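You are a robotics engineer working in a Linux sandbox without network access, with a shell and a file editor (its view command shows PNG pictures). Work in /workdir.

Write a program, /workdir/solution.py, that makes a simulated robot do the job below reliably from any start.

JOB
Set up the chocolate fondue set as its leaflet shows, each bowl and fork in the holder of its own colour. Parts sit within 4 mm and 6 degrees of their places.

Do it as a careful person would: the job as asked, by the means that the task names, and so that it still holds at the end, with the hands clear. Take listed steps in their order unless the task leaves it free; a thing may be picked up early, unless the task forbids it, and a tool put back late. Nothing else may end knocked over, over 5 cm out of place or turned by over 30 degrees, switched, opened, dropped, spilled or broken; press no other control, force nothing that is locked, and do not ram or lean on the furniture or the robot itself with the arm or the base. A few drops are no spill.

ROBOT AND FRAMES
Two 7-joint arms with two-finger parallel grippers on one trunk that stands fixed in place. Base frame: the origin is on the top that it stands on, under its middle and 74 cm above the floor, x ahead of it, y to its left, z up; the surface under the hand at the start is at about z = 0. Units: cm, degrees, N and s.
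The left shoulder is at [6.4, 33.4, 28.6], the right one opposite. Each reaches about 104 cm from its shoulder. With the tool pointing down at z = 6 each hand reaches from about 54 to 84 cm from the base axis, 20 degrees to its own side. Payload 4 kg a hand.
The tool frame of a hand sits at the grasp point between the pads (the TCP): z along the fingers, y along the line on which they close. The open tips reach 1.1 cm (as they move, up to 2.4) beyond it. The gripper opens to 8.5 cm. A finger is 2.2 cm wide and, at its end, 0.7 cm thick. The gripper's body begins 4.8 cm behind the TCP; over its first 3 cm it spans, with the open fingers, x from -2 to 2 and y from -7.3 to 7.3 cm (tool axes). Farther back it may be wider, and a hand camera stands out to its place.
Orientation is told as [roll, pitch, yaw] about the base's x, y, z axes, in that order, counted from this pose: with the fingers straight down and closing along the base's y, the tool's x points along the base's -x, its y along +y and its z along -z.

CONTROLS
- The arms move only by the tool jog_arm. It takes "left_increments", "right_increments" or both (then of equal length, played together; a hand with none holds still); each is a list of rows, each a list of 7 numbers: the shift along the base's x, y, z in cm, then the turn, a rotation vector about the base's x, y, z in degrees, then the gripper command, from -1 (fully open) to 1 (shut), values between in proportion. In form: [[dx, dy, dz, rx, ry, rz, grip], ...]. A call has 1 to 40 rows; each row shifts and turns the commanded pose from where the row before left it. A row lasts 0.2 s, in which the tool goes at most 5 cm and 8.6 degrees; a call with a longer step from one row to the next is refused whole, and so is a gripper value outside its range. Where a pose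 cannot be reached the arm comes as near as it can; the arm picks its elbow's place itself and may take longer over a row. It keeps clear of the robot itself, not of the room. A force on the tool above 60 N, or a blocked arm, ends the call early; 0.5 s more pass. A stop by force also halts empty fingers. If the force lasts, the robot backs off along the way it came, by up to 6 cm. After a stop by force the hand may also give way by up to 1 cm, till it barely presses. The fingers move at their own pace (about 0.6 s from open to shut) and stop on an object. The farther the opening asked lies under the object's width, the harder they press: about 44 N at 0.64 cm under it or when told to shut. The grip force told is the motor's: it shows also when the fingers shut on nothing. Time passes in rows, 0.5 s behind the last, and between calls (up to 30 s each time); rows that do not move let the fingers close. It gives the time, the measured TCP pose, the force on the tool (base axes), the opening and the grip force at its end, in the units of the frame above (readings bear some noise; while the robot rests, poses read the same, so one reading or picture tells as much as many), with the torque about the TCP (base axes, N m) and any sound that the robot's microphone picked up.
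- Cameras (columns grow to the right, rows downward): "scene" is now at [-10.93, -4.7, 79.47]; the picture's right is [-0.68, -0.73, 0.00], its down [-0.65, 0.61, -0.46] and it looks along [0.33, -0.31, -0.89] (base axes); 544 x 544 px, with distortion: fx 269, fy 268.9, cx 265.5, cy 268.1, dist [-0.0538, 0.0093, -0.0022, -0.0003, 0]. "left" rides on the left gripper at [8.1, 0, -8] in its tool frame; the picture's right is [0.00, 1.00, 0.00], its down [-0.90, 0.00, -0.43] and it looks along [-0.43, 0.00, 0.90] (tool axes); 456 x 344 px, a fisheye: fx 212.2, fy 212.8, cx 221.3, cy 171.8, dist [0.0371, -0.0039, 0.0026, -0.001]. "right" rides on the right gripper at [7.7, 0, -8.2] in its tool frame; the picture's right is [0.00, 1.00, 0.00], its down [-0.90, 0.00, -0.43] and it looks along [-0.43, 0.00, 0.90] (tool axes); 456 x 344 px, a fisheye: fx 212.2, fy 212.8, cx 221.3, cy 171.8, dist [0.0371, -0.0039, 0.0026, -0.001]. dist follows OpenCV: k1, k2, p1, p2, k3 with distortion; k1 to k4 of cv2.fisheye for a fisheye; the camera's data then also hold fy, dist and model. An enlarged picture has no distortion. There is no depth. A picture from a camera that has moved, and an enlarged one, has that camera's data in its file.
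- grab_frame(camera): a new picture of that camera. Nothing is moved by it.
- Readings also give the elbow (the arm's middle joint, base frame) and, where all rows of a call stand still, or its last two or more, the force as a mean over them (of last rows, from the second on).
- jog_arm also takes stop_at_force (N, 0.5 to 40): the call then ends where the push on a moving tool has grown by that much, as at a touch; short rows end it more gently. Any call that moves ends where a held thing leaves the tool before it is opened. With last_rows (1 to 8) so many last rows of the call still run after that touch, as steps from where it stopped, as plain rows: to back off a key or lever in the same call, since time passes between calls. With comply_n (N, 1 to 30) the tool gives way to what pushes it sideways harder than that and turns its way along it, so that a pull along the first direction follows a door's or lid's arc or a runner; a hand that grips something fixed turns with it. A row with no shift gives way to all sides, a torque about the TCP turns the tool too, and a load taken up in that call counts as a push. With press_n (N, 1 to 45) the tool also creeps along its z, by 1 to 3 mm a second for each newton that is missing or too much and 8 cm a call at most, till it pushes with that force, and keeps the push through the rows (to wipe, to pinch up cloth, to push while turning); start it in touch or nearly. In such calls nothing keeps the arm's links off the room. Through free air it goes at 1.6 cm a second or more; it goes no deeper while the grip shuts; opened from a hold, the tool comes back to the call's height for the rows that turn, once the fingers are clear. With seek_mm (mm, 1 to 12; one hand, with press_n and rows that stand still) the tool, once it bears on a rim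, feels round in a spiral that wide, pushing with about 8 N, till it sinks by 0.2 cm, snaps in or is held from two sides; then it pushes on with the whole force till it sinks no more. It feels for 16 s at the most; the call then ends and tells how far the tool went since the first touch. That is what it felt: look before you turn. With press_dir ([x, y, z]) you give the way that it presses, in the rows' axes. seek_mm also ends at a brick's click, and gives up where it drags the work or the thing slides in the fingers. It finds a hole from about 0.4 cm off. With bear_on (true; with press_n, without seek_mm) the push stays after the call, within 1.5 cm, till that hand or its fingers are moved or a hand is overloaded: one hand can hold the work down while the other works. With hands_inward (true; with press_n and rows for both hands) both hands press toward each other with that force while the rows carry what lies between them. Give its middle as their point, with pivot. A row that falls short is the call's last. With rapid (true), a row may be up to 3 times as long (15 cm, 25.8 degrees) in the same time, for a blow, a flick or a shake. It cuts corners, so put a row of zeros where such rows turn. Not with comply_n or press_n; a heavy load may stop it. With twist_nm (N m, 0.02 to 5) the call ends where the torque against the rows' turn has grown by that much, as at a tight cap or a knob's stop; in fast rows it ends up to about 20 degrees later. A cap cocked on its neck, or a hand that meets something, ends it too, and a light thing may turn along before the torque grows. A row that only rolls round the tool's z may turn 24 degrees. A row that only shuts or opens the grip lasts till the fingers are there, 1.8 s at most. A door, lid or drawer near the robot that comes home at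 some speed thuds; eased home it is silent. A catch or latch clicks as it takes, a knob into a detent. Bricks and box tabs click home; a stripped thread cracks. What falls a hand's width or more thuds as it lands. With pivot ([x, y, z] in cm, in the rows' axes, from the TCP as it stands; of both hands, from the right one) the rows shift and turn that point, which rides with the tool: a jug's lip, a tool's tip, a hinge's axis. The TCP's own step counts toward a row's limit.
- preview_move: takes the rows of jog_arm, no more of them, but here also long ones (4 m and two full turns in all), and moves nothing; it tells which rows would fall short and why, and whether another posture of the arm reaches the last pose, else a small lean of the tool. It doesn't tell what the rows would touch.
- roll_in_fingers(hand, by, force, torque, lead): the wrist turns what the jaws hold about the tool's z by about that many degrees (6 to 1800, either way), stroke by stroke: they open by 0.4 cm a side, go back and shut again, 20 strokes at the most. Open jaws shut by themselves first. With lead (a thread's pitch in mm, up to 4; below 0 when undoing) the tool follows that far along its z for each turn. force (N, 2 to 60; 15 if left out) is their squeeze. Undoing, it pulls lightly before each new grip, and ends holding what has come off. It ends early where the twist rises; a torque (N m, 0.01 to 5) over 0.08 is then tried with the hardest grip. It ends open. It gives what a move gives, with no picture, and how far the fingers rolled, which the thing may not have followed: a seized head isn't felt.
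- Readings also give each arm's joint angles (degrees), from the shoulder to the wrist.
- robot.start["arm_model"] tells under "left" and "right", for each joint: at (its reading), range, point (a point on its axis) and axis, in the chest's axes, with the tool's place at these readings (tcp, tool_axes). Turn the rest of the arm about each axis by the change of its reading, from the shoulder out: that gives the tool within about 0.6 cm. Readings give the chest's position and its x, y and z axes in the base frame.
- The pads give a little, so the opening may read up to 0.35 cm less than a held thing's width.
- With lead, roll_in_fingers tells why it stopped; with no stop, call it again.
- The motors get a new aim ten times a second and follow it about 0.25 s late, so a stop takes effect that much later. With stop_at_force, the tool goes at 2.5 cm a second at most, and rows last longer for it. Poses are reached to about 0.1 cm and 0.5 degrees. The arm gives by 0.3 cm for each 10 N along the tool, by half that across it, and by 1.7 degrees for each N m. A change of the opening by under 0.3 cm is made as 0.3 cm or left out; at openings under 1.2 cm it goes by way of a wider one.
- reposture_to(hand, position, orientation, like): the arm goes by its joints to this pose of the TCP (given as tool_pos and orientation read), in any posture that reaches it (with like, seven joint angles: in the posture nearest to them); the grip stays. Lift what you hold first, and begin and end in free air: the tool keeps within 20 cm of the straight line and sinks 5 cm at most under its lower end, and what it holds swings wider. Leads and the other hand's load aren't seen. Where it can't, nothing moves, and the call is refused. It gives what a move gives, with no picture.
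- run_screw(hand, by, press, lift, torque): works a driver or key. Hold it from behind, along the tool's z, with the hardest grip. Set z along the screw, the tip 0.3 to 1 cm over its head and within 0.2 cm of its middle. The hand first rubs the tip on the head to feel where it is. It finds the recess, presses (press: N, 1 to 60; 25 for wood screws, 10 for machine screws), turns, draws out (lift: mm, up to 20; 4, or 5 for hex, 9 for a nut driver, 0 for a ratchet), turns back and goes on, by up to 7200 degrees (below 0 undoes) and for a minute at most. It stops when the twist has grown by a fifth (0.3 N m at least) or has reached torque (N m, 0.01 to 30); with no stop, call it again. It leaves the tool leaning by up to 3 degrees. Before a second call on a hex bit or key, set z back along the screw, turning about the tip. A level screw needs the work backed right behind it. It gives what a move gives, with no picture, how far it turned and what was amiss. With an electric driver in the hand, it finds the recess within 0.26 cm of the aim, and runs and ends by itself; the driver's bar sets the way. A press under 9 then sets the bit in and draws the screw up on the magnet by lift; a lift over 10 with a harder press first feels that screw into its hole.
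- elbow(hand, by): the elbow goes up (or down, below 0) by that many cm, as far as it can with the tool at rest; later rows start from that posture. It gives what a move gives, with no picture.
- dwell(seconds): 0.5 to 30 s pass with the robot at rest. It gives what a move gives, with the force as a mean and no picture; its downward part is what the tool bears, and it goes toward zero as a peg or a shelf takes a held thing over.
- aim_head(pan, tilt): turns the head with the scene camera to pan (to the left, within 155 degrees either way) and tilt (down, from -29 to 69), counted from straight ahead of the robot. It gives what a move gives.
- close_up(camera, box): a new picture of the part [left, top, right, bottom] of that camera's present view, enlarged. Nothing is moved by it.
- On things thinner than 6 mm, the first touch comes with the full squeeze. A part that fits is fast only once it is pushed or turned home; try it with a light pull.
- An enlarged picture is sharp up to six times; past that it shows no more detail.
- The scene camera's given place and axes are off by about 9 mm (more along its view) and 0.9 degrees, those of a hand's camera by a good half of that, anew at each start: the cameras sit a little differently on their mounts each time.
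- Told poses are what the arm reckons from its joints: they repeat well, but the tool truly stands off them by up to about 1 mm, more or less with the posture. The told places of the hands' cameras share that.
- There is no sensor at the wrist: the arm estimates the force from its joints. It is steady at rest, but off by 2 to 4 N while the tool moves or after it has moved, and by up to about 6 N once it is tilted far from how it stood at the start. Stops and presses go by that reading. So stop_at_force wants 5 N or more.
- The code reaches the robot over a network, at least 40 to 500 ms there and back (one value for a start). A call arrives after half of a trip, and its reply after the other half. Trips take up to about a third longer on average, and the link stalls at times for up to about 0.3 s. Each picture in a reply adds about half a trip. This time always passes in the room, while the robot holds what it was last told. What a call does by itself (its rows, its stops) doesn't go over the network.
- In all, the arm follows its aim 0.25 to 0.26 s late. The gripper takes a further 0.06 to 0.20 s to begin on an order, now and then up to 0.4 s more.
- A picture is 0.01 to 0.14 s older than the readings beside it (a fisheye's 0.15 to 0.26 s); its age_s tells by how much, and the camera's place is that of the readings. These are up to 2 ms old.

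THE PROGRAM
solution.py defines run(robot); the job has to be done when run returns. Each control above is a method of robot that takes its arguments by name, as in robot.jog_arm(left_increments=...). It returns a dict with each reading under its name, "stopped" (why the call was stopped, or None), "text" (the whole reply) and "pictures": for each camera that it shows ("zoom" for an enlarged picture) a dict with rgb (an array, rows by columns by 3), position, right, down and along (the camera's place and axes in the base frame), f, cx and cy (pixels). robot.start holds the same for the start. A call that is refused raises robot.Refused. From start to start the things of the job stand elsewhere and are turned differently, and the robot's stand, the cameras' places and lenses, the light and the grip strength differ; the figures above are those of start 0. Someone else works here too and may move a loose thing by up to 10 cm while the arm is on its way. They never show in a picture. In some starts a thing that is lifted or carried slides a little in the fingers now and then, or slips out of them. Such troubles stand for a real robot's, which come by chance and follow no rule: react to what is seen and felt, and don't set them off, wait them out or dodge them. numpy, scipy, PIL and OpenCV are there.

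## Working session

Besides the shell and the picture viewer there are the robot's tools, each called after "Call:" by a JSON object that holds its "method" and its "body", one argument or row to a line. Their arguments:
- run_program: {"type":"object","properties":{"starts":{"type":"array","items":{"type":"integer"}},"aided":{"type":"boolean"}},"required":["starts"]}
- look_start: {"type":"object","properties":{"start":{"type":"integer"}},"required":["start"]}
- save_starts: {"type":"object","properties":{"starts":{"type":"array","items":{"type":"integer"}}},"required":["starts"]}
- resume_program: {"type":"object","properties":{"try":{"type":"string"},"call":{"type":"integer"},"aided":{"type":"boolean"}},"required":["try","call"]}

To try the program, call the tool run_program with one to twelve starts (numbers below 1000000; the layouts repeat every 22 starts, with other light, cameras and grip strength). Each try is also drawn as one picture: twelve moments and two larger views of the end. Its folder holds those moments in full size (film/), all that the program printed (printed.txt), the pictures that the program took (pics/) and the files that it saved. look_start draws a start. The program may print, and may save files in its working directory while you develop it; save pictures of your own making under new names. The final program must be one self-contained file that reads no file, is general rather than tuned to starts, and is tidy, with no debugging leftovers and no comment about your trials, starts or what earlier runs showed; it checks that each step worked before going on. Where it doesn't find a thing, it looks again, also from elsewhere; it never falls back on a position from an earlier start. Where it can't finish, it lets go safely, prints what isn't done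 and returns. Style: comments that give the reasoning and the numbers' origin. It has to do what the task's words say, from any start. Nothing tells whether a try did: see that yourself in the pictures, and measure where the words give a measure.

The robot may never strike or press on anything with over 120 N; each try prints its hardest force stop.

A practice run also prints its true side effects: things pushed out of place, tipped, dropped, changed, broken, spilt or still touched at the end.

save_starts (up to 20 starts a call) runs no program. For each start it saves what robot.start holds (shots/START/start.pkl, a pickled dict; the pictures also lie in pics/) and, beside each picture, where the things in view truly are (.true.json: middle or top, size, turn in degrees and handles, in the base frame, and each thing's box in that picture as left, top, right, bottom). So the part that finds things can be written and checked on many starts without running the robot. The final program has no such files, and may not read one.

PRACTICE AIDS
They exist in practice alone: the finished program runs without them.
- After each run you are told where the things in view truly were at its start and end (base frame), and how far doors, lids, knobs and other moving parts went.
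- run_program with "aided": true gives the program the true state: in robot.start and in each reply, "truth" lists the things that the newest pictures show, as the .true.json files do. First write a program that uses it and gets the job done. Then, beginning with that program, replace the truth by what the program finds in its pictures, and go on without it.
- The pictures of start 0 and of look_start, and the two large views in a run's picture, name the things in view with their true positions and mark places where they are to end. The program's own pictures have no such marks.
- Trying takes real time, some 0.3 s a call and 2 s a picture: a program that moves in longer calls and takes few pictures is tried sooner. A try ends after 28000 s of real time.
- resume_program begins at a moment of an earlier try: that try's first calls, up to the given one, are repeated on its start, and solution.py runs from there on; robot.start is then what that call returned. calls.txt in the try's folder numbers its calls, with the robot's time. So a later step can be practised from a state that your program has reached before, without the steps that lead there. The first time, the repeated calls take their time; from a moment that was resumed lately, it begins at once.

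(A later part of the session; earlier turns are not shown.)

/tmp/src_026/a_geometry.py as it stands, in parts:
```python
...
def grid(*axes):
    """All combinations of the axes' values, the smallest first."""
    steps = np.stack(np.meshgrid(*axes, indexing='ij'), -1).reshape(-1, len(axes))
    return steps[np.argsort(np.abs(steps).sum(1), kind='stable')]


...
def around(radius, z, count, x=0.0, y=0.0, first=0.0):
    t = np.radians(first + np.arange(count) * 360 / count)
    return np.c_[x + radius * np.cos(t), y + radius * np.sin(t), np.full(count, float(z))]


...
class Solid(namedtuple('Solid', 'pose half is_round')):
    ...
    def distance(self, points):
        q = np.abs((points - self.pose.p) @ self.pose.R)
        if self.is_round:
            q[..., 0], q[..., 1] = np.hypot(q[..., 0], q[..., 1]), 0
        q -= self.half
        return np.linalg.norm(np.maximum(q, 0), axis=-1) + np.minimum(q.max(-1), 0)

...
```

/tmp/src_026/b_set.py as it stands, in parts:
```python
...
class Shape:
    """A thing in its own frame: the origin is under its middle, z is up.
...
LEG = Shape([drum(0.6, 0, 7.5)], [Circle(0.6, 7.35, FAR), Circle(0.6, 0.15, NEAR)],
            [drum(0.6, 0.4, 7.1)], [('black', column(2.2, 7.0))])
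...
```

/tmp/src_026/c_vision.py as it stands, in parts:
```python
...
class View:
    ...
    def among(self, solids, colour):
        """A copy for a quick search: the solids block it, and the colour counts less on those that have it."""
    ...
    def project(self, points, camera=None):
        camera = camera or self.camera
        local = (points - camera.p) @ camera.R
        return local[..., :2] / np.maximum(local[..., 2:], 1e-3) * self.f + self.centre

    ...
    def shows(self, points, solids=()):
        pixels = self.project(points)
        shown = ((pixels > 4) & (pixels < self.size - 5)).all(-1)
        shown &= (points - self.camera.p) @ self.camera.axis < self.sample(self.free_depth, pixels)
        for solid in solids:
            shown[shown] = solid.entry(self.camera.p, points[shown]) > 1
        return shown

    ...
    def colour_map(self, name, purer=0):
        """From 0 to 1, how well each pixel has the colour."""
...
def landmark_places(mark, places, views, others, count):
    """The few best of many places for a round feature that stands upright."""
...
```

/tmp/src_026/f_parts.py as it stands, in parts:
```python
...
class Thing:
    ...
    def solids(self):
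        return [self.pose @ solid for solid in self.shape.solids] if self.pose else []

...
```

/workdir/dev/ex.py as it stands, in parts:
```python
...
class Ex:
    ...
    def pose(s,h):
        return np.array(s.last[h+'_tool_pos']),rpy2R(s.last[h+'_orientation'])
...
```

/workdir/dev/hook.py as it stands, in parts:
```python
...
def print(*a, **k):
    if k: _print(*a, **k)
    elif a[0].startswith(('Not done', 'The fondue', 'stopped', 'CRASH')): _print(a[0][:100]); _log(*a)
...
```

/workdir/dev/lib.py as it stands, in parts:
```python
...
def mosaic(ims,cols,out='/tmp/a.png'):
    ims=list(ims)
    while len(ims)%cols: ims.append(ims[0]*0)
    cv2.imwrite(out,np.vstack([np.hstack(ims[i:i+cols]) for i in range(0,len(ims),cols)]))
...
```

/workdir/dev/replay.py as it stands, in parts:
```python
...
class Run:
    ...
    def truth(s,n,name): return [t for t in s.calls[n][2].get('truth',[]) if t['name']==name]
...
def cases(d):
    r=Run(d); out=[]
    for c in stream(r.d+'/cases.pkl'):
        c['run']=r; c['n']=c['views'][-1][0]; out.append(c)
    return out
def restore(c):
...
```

```bash
cd /workdir && cat > /tmp/v1.py <<'E'
import sys;sys.path.insert(0,'/workdir/dev')
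from replay import *
cs=[c for c in cases('026_start32') if c['kind']=='find_fallen' and c['name']=='leg 2']
print([(c['n'],len(c['views'])) for c in cs])
j,t,V=restore(cs[0])
print([x for x in cs[0]['run'].truth(158,'stand leg')])
ims=[]
for v in V:
    u=v.project(np.array([13.3,-16.1,1.4])).astype(int); 
    im=(255*v.rgb[...,::-1]**0.7).astype(np.uint8); ims.append(cv2.resize(im,(456,456)))
    im=cv2.copyMakeBorder(im,90,90,90,90,0)[u[1]:u[1]+180,u[0]:u[0]+180]; ims.append(cv2.resize(im,(456,456),interpolation=cv2.INTER_CUBIC))
mosaic(ims[::2]+ims[1::2],3)
E
python3 /tmp/v1.py
```

```text
[(158, 3), (174, 8), (199, 13), (228, 5), (247, 3), (263, 8), (281, 3), (299, 3), (317, 3), (333, 8), (360, 13), (382, 3), (400, 3)]
[{'name': 'stand leg', 'centre': [27.7, -36.1, 5.4], 'size': [1.2, 1.2, 7.5], 'yaw': 72.0, 'tilt': 0, 'foot_top_z': [1.6, 9.1]}, {'name': 'stand leg', 'centre': [13.3, -16.1, 1.4], 'size': [1.2, 1.2, 7.5], 'yaw': 120.0, 'tilt': 90, 'foot_top_z': [0.6, 2.1]}, {'name': 'stand leg', 'centre': [12.4, -9.7, 4.6], 'size': [1.2, 1.2, 7.5], 'yaw': 90.0, 'tilt': 0, 'foot_top_z': [0.8, 8.3]}]
```

View /tmp/a.png

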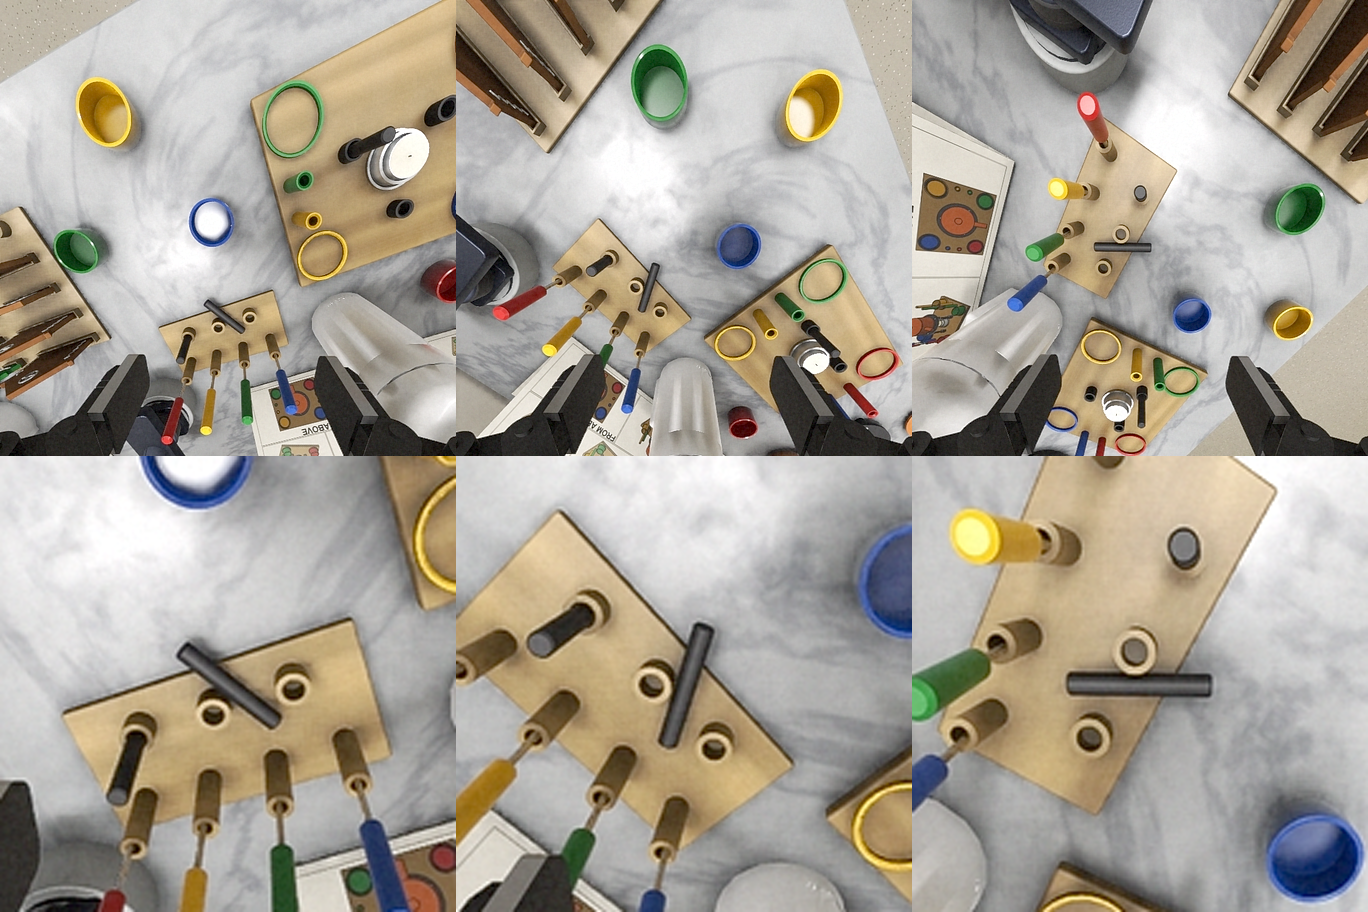

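```bash
cd /workdir && cat > /tmp/v2.py <<'E'
import sys;sys.path.insert(0,'/workdir/dev')
from replay import *
cs=[c for c in cases('026_start32') if c['kind']=='find_fallen' and c['name']=='leg 2']
j,t,V=restore(cs[0]); print(j.arm.white)
W=[v.among(j.solids(t),'black') for v in V]
ims=[]
for v,w in zip(V,W):
    ims.append(cv2.cvtColor(cv2.resize((255*v.colour_map('black')).astype(np.uint8),(456,456)),8))
for v,w in zip(V,W):
    ims.append(cv2.cvtColor(cv2.resize((255*np.clip(w.maps['black'],0,1)).astype(np.uint8),(456,456)),8))
mosaic(ims,3)
places=grid(*(np.arange(*e,0.5) for e in cs[0]['args'][0]),np.arange(0.6,18,0.8))
body=LEG.solids[0]
mark=Shape(spots=[('black', around(0.3, body.pose.p[2], 4))])
print(np.array(landmark_places(mark,places-body.pose.p,W,[],30))+body.pose.p)
for v in V:
    P=np.array([13.3,-16.1,1.4]); u=v.project(P).astype(int)
    print(v.shows(P[None]),cv2.cvtColor(v.rgb/v.white,cv2.COLOR_RGB2HSV)[u[1],u[0]-6:u[0]+7,2])
E
python3 /tmp/v2.py
```

```text
[0.74 0.74 0.74]
[[  7.58  -2.89   7.  ]
 [  6.08  -4.39   9.4 ]
 [  8.08  -3.39  10.2 ]
 [  5.58  -3.89  12.6 ]
 [  6.58  -4.89  11.  ]
 [  7.58  -3.39  11.8 ]
 [  4.58  -4.39  14.2 ]
 [  7.08  -3.89  13.4 ]
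 [  7.08  -5.39  12.6 ]
 [  6.08  -4.39  15.  ]
 [  8.58  -4.39  13.4 ]
 [  7.58  -5.39  14.2 ]
 [  6.58  -5.89  15.8 ]
 [  8.58  -4.39  15.8 ]
 [  8.08  -5.89  15.8 ]
 [  9.08  -5.39  17.4 ]
 [  8.58  -6.89  17.4 ]
 [ 16.08 -14.89   1.4 ]
 [  0.58  -4.39   9.4 ]
 [  5.58  -4.39   6.2 ]
 [  5.08  -4.39  11.  ]
 [  7.58  -3.89   8.6 ]
 [  2.08  -4.89  11.8 ]
 [ 11.08 -34.89   1.4 ]
 [  2.08  -5.39   4.6 ]
 [  2.08  -5.39   3.  ]
 [  6.58 -27.89   0.6 ]
 [  3.58  -5.39  13.4 ]
 [ -1.42  -4.39   7.8 ]
 [  4.58  -4.39   4.6 ]]
[ True] [0.2  0.17 0.24 0.37 0.46 0.4  0.34 0.27 0.21 0.15 0.07 0.07 0.27]
[ True] [0.9  0.22 0.15 0.07 0.15 0.28 0.37 0.34 0.27 0.18 0.12 0.42 0.61]
[ True] [0.43 0.43 0.42 0.44 0.44 0.44 0.41 0.43 0.43 0.44 0.45 0.44 0.44]
```

View /tmp/a.png

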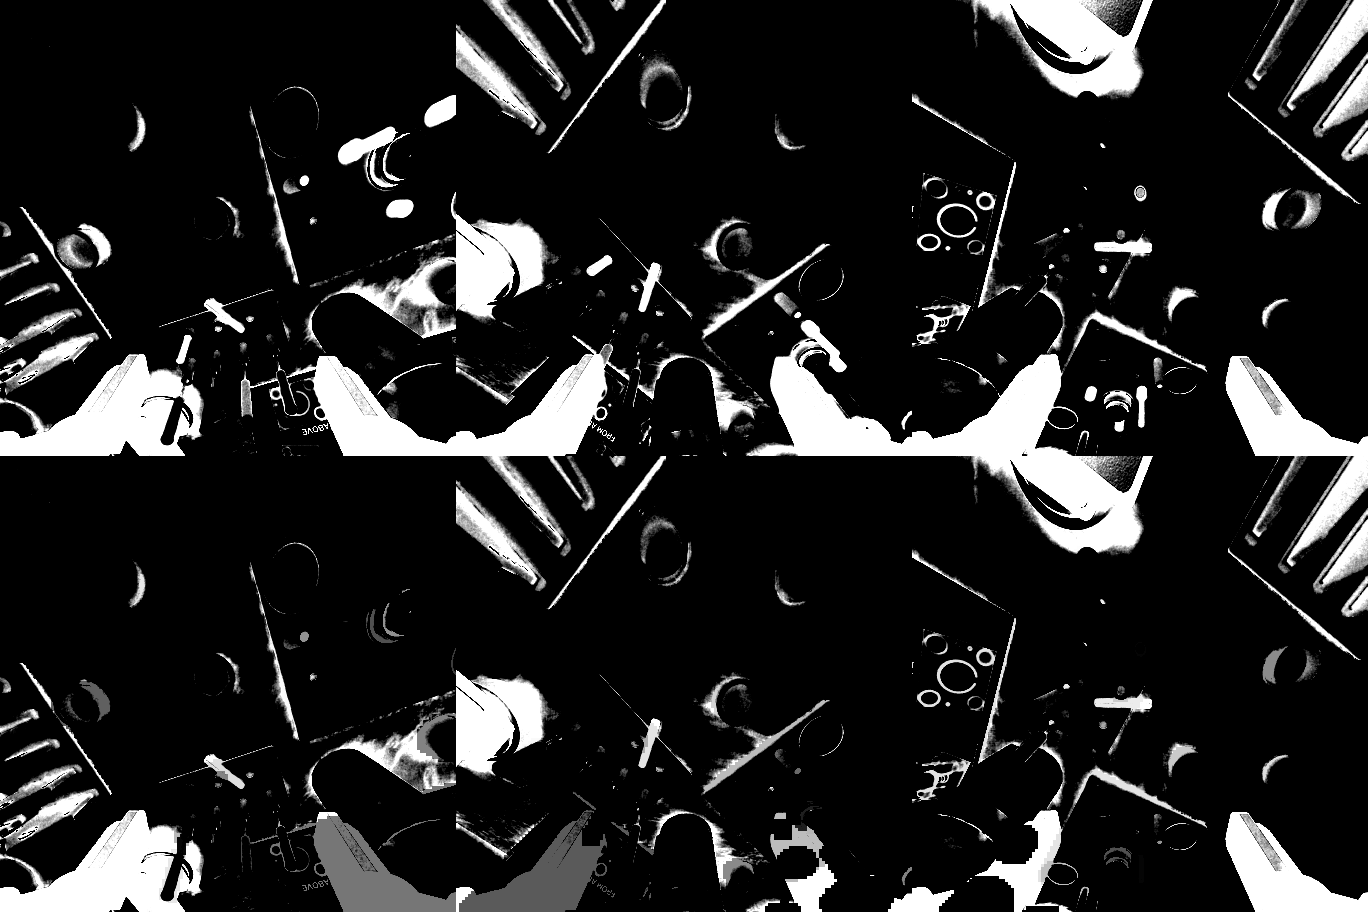

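```bash
cd /workdir && cat dev/ed.py && nproc && cat > /tmp/sfall.sh <<'E'
#!/bin/sh
# usage: sfall.sh regex out
cd /workdir; rm -f /tmp/sf_*.txt
ls -d runs/02[3-9]_* runs/017_* runs/03[0-9]_* 2>/dev/null | sed 's,runs/,,' | while read d; do grep -qE "REFIND .*($1)" runs/$d/log.txt 2>/dev/null && echo $d; done | xargs -P $(nproc) -I{} sh -c "OMP_NUM_THREADS=1 OPENBLAS_NUM_THREADS=1 python3 /tmp/sf.py '$1' {} | sed 's/^/{} /' > /tmp/sf_{}.txt"
cat /tmp/sf_*.txt > $2
E
chmod +x /tmp/sfall.sh; grep -c 'REFIND leg' runs/*/log.txt | grep -v ':0'; grep -c 'REFIND .* fork' runs/*/log.txt | grep -v ':0'
```

```text
def sub(p,old,new,n=1):
    s=open(p).read(); assert s.count(old)>=1,(p,old); open(p,'w').write(s.replace(old,new) if n==0 else s.replace(old,new,n))
def cut(p,a,b,new):
    s=open(p).read(); i=s.index(a); j=s.index(b,i) if b else len(s); open(p,'w').write(s[:i]+new+s[j:])
A,B,C,D,E,F,G,J=['/workdir/src/'+n+'.py' for n in 'a_geometry b_set c_vision d_hand e_arm f_parts g_scene h_job'.split()]
H='/workdir/dev/hook.py'
2
runs/015_start2/log.txt:11
runs/015_start7/log.txt:12
runs/024_start13/log.txt:7
runs/024_start15/log.txt:7
runs/024_start16/log.txt:6
runs/024_start19/log.txt:8
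runs/025_start13/log.txt:2
runs/025_start15/log.txt:2
runs/025_start16/log.txt:8
runs/025_start19/log.txt:1
runs/026_start31/log.txt:1
runs/026_start32/log.txt:13
runs/014_start6/log.txt:1
runs/015_start2/log.txt:11
runs/015_start7/log.txt:24
runs/017_start10/log.txt:9
runs/017_start11/log.txt:1
runs/018_start12/log.txt:41
runs/018_start7/log.txt:45
runs/018_start8/log.txt:28
runs/019_start12/log.txt:12
runs/019_start7/log.txt:13
runs/020_start12/log.txt:5
runs/021_start12/log.txt:4
runs/022_start7/log.txt:3
runs/023_start23/log.txt:2
runs/024_start15/log.txt:1
```

```bash
cd /workdir && cat > /tmp/rk.py <<'E'
import sys;sys.path.insert(0,'/workdir/dev')
from replay import *
import copy as _c
def tophat(v,colour,cm):
    w=_c.copy(v); k=int(cm*v.f/v.camera.p[2])|1
    m=v.maps[colour].astype(np.float32)
    w.maps={colour:cv2.morphologyEx(m,cv2.MORPH_TOPHAT,cv2.getStructuringElement(cv2.MORPH_ELLIPSE,(k,k)))}; return w
def blur(v,colour,cm):
    w=_c.copy(v); k=int(cm*v.f/v.camera.p[2])|1
    m=np.maximum(v.maps[colour],0).astype(np.float32)
    w.maps={colour:m-cv2.blur(m,(k,k))}; return w
for d in sys.argv[1:]:
    seen=set()
    for c in cases(d):
        if c['kind']!='find_fallen' or not c['name'].startswith('leg'): continue
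        j,t,V=restore(c)
        T=[x for v in c['views'] for x in c['run'].truth(v[0],'stand leg')]
        known=[q.middle for q in j.parts if q.shape is LEG and q is not t and q.pose]
        T=[x for x in T if all(np.linalg.norm(k-x['centre'])>1.5 for k in known)]
        if not T: continue
        T=T[-1]; key=(tuple(np.round(T['centre'])),len(V))
        if key in seen: continue
        seen.add(key)
        places=grid(*(np.arange(*e,0.5) for e in c['args'][0]),np.arange(0.6,18,0.8))
        if j.leaflet.pose: places=places[(j.leaflet.solids[0].distance(places) > 2.5) | (places[:, 2] < 3)]
        W=[v.among(j.solids(t),'black') for v in V]; body=LEG.solids[0]
        mark=Shape(spots=[('black', around(0.3, body.pose.p[2], 4))]); out=[]
        for name,X in ('plain',W),('tophat2.5',[tophat(w,'black',2.5) for w in W]),('blur5',[blur(w,'black',5) for w in W]),('blur8',[blur(w,'black',8) for w in W]):
            P=np.array(landmark_places(mark,places-body.pose.p,X,[],25))+body.pose.p
            dd=P-T['centre']; ok=(np.linalg.norm(dd,axis=1)<3.8)&((np.abs(dd[:,2])<1) if T['tilt']>70 else True)
            out.append('%s %s'%(name,ok.argmax() if ok.any() else '--'))
        print(d,c['n'],len(V),T['centre'],T['tilt'],*out,flush=True)
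E
export OMP_NUM_THREADS=1 OPENBLAS_NUM_THREADS=1; (timeout 560 python3 /tmp/rk.py 026_start32 026_start31 024_start13 024_start15 025_start13 025_start15 > /tmp/r1.txt 2>&1 & timeout 560 python3 /tmp/rk.py 024_start16 024_start19 025_start16 025_start19 > /tmp/r2.txt 2>&1; wait); cat /tmp/r1.txt /tmp/r2.txt
```

```text
026_start32 158 3 [13.3, -16.1, 1.4] 90 plain 17 tophat2.5 0 blur5 1 blur8 0
026_start32 174 8 [13.3, -16.1, 1.4] 90 plain -- tophat2.5 6 blur5 5 blur8 8
026_start32 199 13 [13.3, -16.1, 1.4] 90 plain -- tophat2.5 7 blur5 6 blur8 5
026_start32 228 5 [13.3, -16.1, 1.4] 90 plain 21 tophat2.5 0 blur5 0 blur8 0
026_start31 142 3 [20.6, -12.0, 4.6] 0 plain -- tophat2.5 2 blur5 0 blur8 0
024_start13 168 3 [33.5, -21.8, 0.6] 90 plain 0 tophat2.5 0 blur5 0 blur8 0
024_start13 200 3 [26.0, -22.7, 0.6] 90 plain 2 tophat2.5 2 blur5 0 blur8 0
024_start13 227 3 [27.4, -20.2, 0.6] 90 plain 1 tophat2.5 1 blur5 0 blur8 0
024_start13 260 3 [31.9, -18.4, 0.6] 90 plain 0 tophat2.5 0 blur5 0 blur8 0
024_start13 326 3 [28.0, -12.3, 0.6] 90 plain 17 tophat2.5 0 blur5 0 blur8 0
024_start13 343 8 [28.0, -12.3, 0.6] 90 plain 0 tophat2.5 0 blur5 0 blur8 0
024_start15 171 3 [34.7, -11.0, 0.6] 90 plain 0 tophat2.5 0 blur5 1 blur8 1
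024_start15 204 3 [34.0, -16.7, 0.6] 90 plain 0 tophat2.5 0 blur5 0 blur8 0
024_start15 302 3 [34.0, -26.7, 0.6] 90 plain 0 tophat2.5 0 blur5 0 blur8 0
024_start15 335 3 [23.8, -14.5, 0.6] 90 plain 9 tophat2.5 0 blur5 0 blur8 0
024_start15 352 8 [23.8, -14.5, 0.6] 90 plain 0 tophat2.5 0 blur5 0 blur8 0
025_start13 112 3 [19.7, -18.3, 1.4] 90 plain 2 tophat2.5 0 blur5 1 blur8 0
025_start13 145 3 [40.2, -18.4, 0.6] 90 plain 0 tophat2.5 0 blur5 0 blur8 0
025_start15 115 3 [26.1, -19.5, 0.6] 90 plain 1 tophat2.5 0 blur5 0 blur8 0
025_start15 148 3 [40.0, -60.8, 0.6] 90 plain 0 tophat2.5 0 blur5 0 blur8 0
024_start16 238 3 [26.1, -21.4, 0.6] 90 plain 0 tophat2.5 0 blur5 0 blur8 0
024_start16 271 3 [36.2, -21.1, 0.6] 90 plain 0 tophat2.5 0 blur5 0 blur8 0
024_start16 298 3 [36.5, -18.3, 0.6] 90 plain 0 tophat2.5 0 blur5 0 blur8 0
024_start16 325 3 [37.1, -15.6, 0.6] 90 plain 0 tophat2.5 0 blur5 0 blur8 0
024_start16 357 3 [38.0, -13.3, 0.6] 90 plain 0 tophat2.5 0 blur5 0 blur8 0
024_start16 384 3 [40.5, -12.1, 0.6] 90 plain 0 tophat2.5 0 blur5 0 blur8 0
024_start19 164 3 [16.4, -4.8, 4.6] 0 plain -- tophat2.5 8 blur5 5 blur8 6
024_start19 179 8 [16.4, -4.8, 4.6] 0 plain -- tophat2.5 -- blur5 5 blur8 10
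024_start19 201 13 [16.4, -4.8, 4.6] 0 plain -- tophat2.5 -- blur5 17 blur8 --
024_start19 235 5 [16.4, -4.8, 4.6] 0 plain -- tophat2.5 -- blur5 -- blur8 --
024_start19 250 10 [16.4, -4.8, 4.6] 0 plain -- tophat2.5 -- blur5 -- blur8 --
025_start16 117 3 [27.4, -24.6, 0.6] 90 plain 0 tophat2.5 1 blur5 2 blur8 2
025_start16 149 3 [40.0, -59.3, 0.6] 90 plain 0 tophat2.5 0 blur5 0 blur8 0
025_start16 177 3 [43.6, -52.9, 0.6] 90 plain 0 tophat2.5 0 blur5 0 blur8 0
025_start16 219 3 [19.9, -33.8, 2.2] 90 plain 5 tophat2.5 1 blur5 0 blur8 0
025_start16 234 8 [19.9, -33.8, 2.2] 90 plain 20 tophat2.5 6 blur5 1 blur8 7
025_start16 255 13 [19.9, -33.8, 2.2] 90 plain -- tophat2.5 10 blur5 2 blur8 5
025_start16 283 5 [19.9, -33.8, 2.2] 90 plain 18 tophat2.5 7 blur5 2 blur8 8
025_start16 304 10 [19.9, -33.8, 2.2] 90 plain 11 tophat2.5 3 blur5 0 blur8 0
025_start19 108 3 [16.3, -4.8, 4.6] 0 plain -- tophat2.5 6 blur5 2 blur8 5
```

```bash
cd /workdir && grep -nE 'cands|REFIND|measure leg' runs/026_start32/log.txt | cut -c1-170 | tail -52 | grep -B3 'REFIND leg 2 True' | cut -c1-150; python3 - <<'E'
import cv2,glob,numpy as np
fs=[f for f in sorted(glob.glob('/workdir/runs/026_start32/dbg/*leg2*')) if int(f.split('/')[-1][:3]) in (235,269,369,388,406,287)]
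print(fs)
ims=[cv2.imread(f) for f in fs][:6]
while len(ims)<6: ims.append(ims[0]*0)
cv2.imwrite('/tmp/a.png',np.vstack([np.hstack(ims[:3]),np.hstack(ims[3:])]))
E
```

```text
236:   cands 0.15 [  6.67 -73.43   0.08] tilt 73.9; 0.15 [  6.75 -73.41   0.19] tilt 74.2; 0.15 [  6.9  -73.95   0.15] tilt 73.5; 0.14 [  6.76 -73.41 
241:   cands 0.10 [  6.36 -76.15   1.94] tilt 89.0; 0.09 [  6.37 -76.17   1.96] tilt 90.8; 0.09 [  6.38 -76.18   1.98] tilt 91.1; 0.09 [  6.39 -76.18 
242:  measure leg 2 0.58 [  6.38 -76.18   1.99] tilt 91.3 vs truth [-21.72 -36.35  -3.49] tilt 0 foot 1.6 yaw -62
243:  REFIND leg 2 True #235 [  6.38 -76.18   1.99] tilt 91.3 [([27.7, -36.1, 5.4], 0), ([13.3, -16.1, 1.4], 90), ([12.4, -9.7, 4.6], 0)] cpu 105.1
--
272:   cands 0.12 [ 11.98 -68.34   0.32] tilt 68.7; 0.11 [  8.37 -73.68   1.96] tilt 102.8;
277:   cands 0.10 [  6.69 -76.11   2.66] tilt 91.4; 0.10 [  6.69 -76.11   2.64] tilt 91.0; 0.10 [  6.79 -76.15   1.82] tilt 91.6; 0.09 [  6.81 -76.15 
278:  measure leg 2 0.59 [  6.69 -76.11   2.65] tilt 91.2 vs truth [-21.41 -36.28  -2.82] tilt 0 foot 1.6 yaw -85
279:  REFIND leg 2 True #269 [  6.69 -76.11   2.65] tilt 91.2 [([27.7, -36.1, 5.4], 0), ([13.3, -16.1, 1.4], 90), ([12.4, -9.7, 4.6], 0)] cpu 56.2
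293:   cands 0.12 [ 11.25 -69.33   1.  ] tilt 54.2; 0.11 [ 11.64 -69.05   0.72] tilt 58.1; 0.10 [ 11.68 -68.02   0.73] tilt 78.9; 0.06 [  8.27 -74.6  
298:   cands 0.09 [  6.98 -76.     1.17] tilt 90.2; 0.09 [  5.99 -68.54   2.38] tilt 88.8; 0.07 [  5.63 -69.91   1.17] tilt 52.4; 0.07 [  5.57 -70.1  
299:  measure leg 2 0.52 [  6.91 -75.99   1.64] tilt 90.8 vs truth [-21.16 -36.16  -3.81] tilt 0 foot 1.6 yaw -66
300:  REFIND leg 2 True #287 [  6.91 -75.99   1.64] tilt 90.8 [([27.7, -36.1, 5.4], 0), ([13.3, -16.1, 1.4], 90), ([12.4, -9.7, 4.6], 0)] cpu 55.3
314:   cands 0.16 [ 11.53 -69.07   0.7 ] tilt 58.2; 0.09 [  7.53 -74.16   3.23] tilt 113.7; 0.07 [  7.64 -73.45   4.72] tilt 123.8; 0.05 [ 10.11 -68.4
319:   cands 0.10 [  6.76 -76.01   2.44] tilt 89.5; 0.09 [  5.28 -70.29   0.36] tilt 49.0; 0.08 [  5.96 -68.59   2.4 ] tilt 88.6; 0.08 [  5.95 -68.59 
320:  measure leg 2 0.57 [  6.74 -76.02   2.56] tilt 91.1 vs truth [-21.35 -36.19  -2.91] tilt 0 foot 1.6 yaw -96
321:  REFIND leg 2 True #305 [  6.74 -76.02   2.56] tilt 91.1 [([27.7, -36.1, 5.4], 0), ([13.3, -16.1, 1.4], 90), ([12.4, -9.7, 4.6], 0)] cpu 56.3
--
379:   cands 0.07 [17.12  4.39  1.4 ] tilt 90.0; 0.05 [15.97  3.18  0.9 ] tilt 82.1; 0.04 [17.33  3.17  0.14] tilt 64.7; 0.03 [19.92  4.92  6.22] tilt
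380:  measure leg 2 0.57 [17.12  4.39  1.39] tilt 90.0 vs truth [ 4.7  17.84 -3.2 ] tilt 0 foot 0.8 yaw 140
381:  measure leg 2 0.41 [16.5   4.31  0.6 ] tilt 90.0 vs truth [ 4.08 17.76 -4.  ] tilt 0 foot 0.8 yaw -179
382:  REFIND leg 2 True #369 [17.12  4.39  1.39] tilt 90.0 [([27.7, -36.1, 5.4], 0), ([13.3, -16.1, 1.4], 90), ([12.4, -9.7, 4.6], 0)] cpu 88.5
--
401:   cands 0.10 [26.92 13.83  1.12] tilt 93.3; 0.10 [26.92 13.83  1.12] tilt 93.3; 0.10 [26.77 13.9   0.76] tilt 90.3; 0.09 [27.16 13.85  1.7 ] tilt
402:  measure leg 2 0.53 [26.92 13.83  1.13] tilt 93.4 vs truth [14.44 19.79 -3.7 ] tilt 0 foot 0.8 yaw 15
403:  measure leg 2 0.40 [26.92 13.84  0.6 ] tilt 90.0 vs truth [14.44 19.79 -4.  ] tilt 0 foot 0.8 yaw -1
404:  REFIND leg 2 True #388 [26.92 13.83  1.13] tilt 93.4 [([27.7, -36.1, 5.4], 0), ([13.3, -16.1, 1.4], 90), ([12.4, -9.7, 4.6], 0)] cpu 99.3
--
423:   cands 0.10 [22.68 10.88  1.97] tilt 104.9; 0.09 [26.29  5.44  1.16] tilt 72.1; 0.09 [26.3   5.47  1.05] tilt 70.8; 0.08 [22.26 15.35  0.95] til
424:  measure leg 2 0.58 [22.65 10.95  1.86] tilt 103.6 vs truth [ 9.9  17.02 -3.63] tilt 0 foot 0.8 yaw 63
425:  measure leg 2 0.32 [22.66 11.05  0.6 ] tilt 90.0 vs truth [ 9.9  17.02 -4.  ] tilt 0 foot 0.8 yaw -6
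426:  REFIND leg 2 True #406 [22.65 10.95  1.86] tilt 103.6 [([27.7, -36.1, 5.4], 0), ([13.3, -16.1, 1.4], 90), ([12.4, -9.7, 4.6], 0)] cpu 66.4
['/workdir/runs/026_start32/dbg/235_leg2_m.png', '/workdir/runs/026_start32/dbg/269_leg2_m.png', '/workdir/runs/026_start32/dbg/287_leg2_m.png', '/workdir/runs/026_start32/dbg/369_leg2_m.png', '/workdir/runs/026_start32/dbg/388_leg2_m.png', '/workdir/runs/026_start32/dbg/406_leg2_m.png']
```

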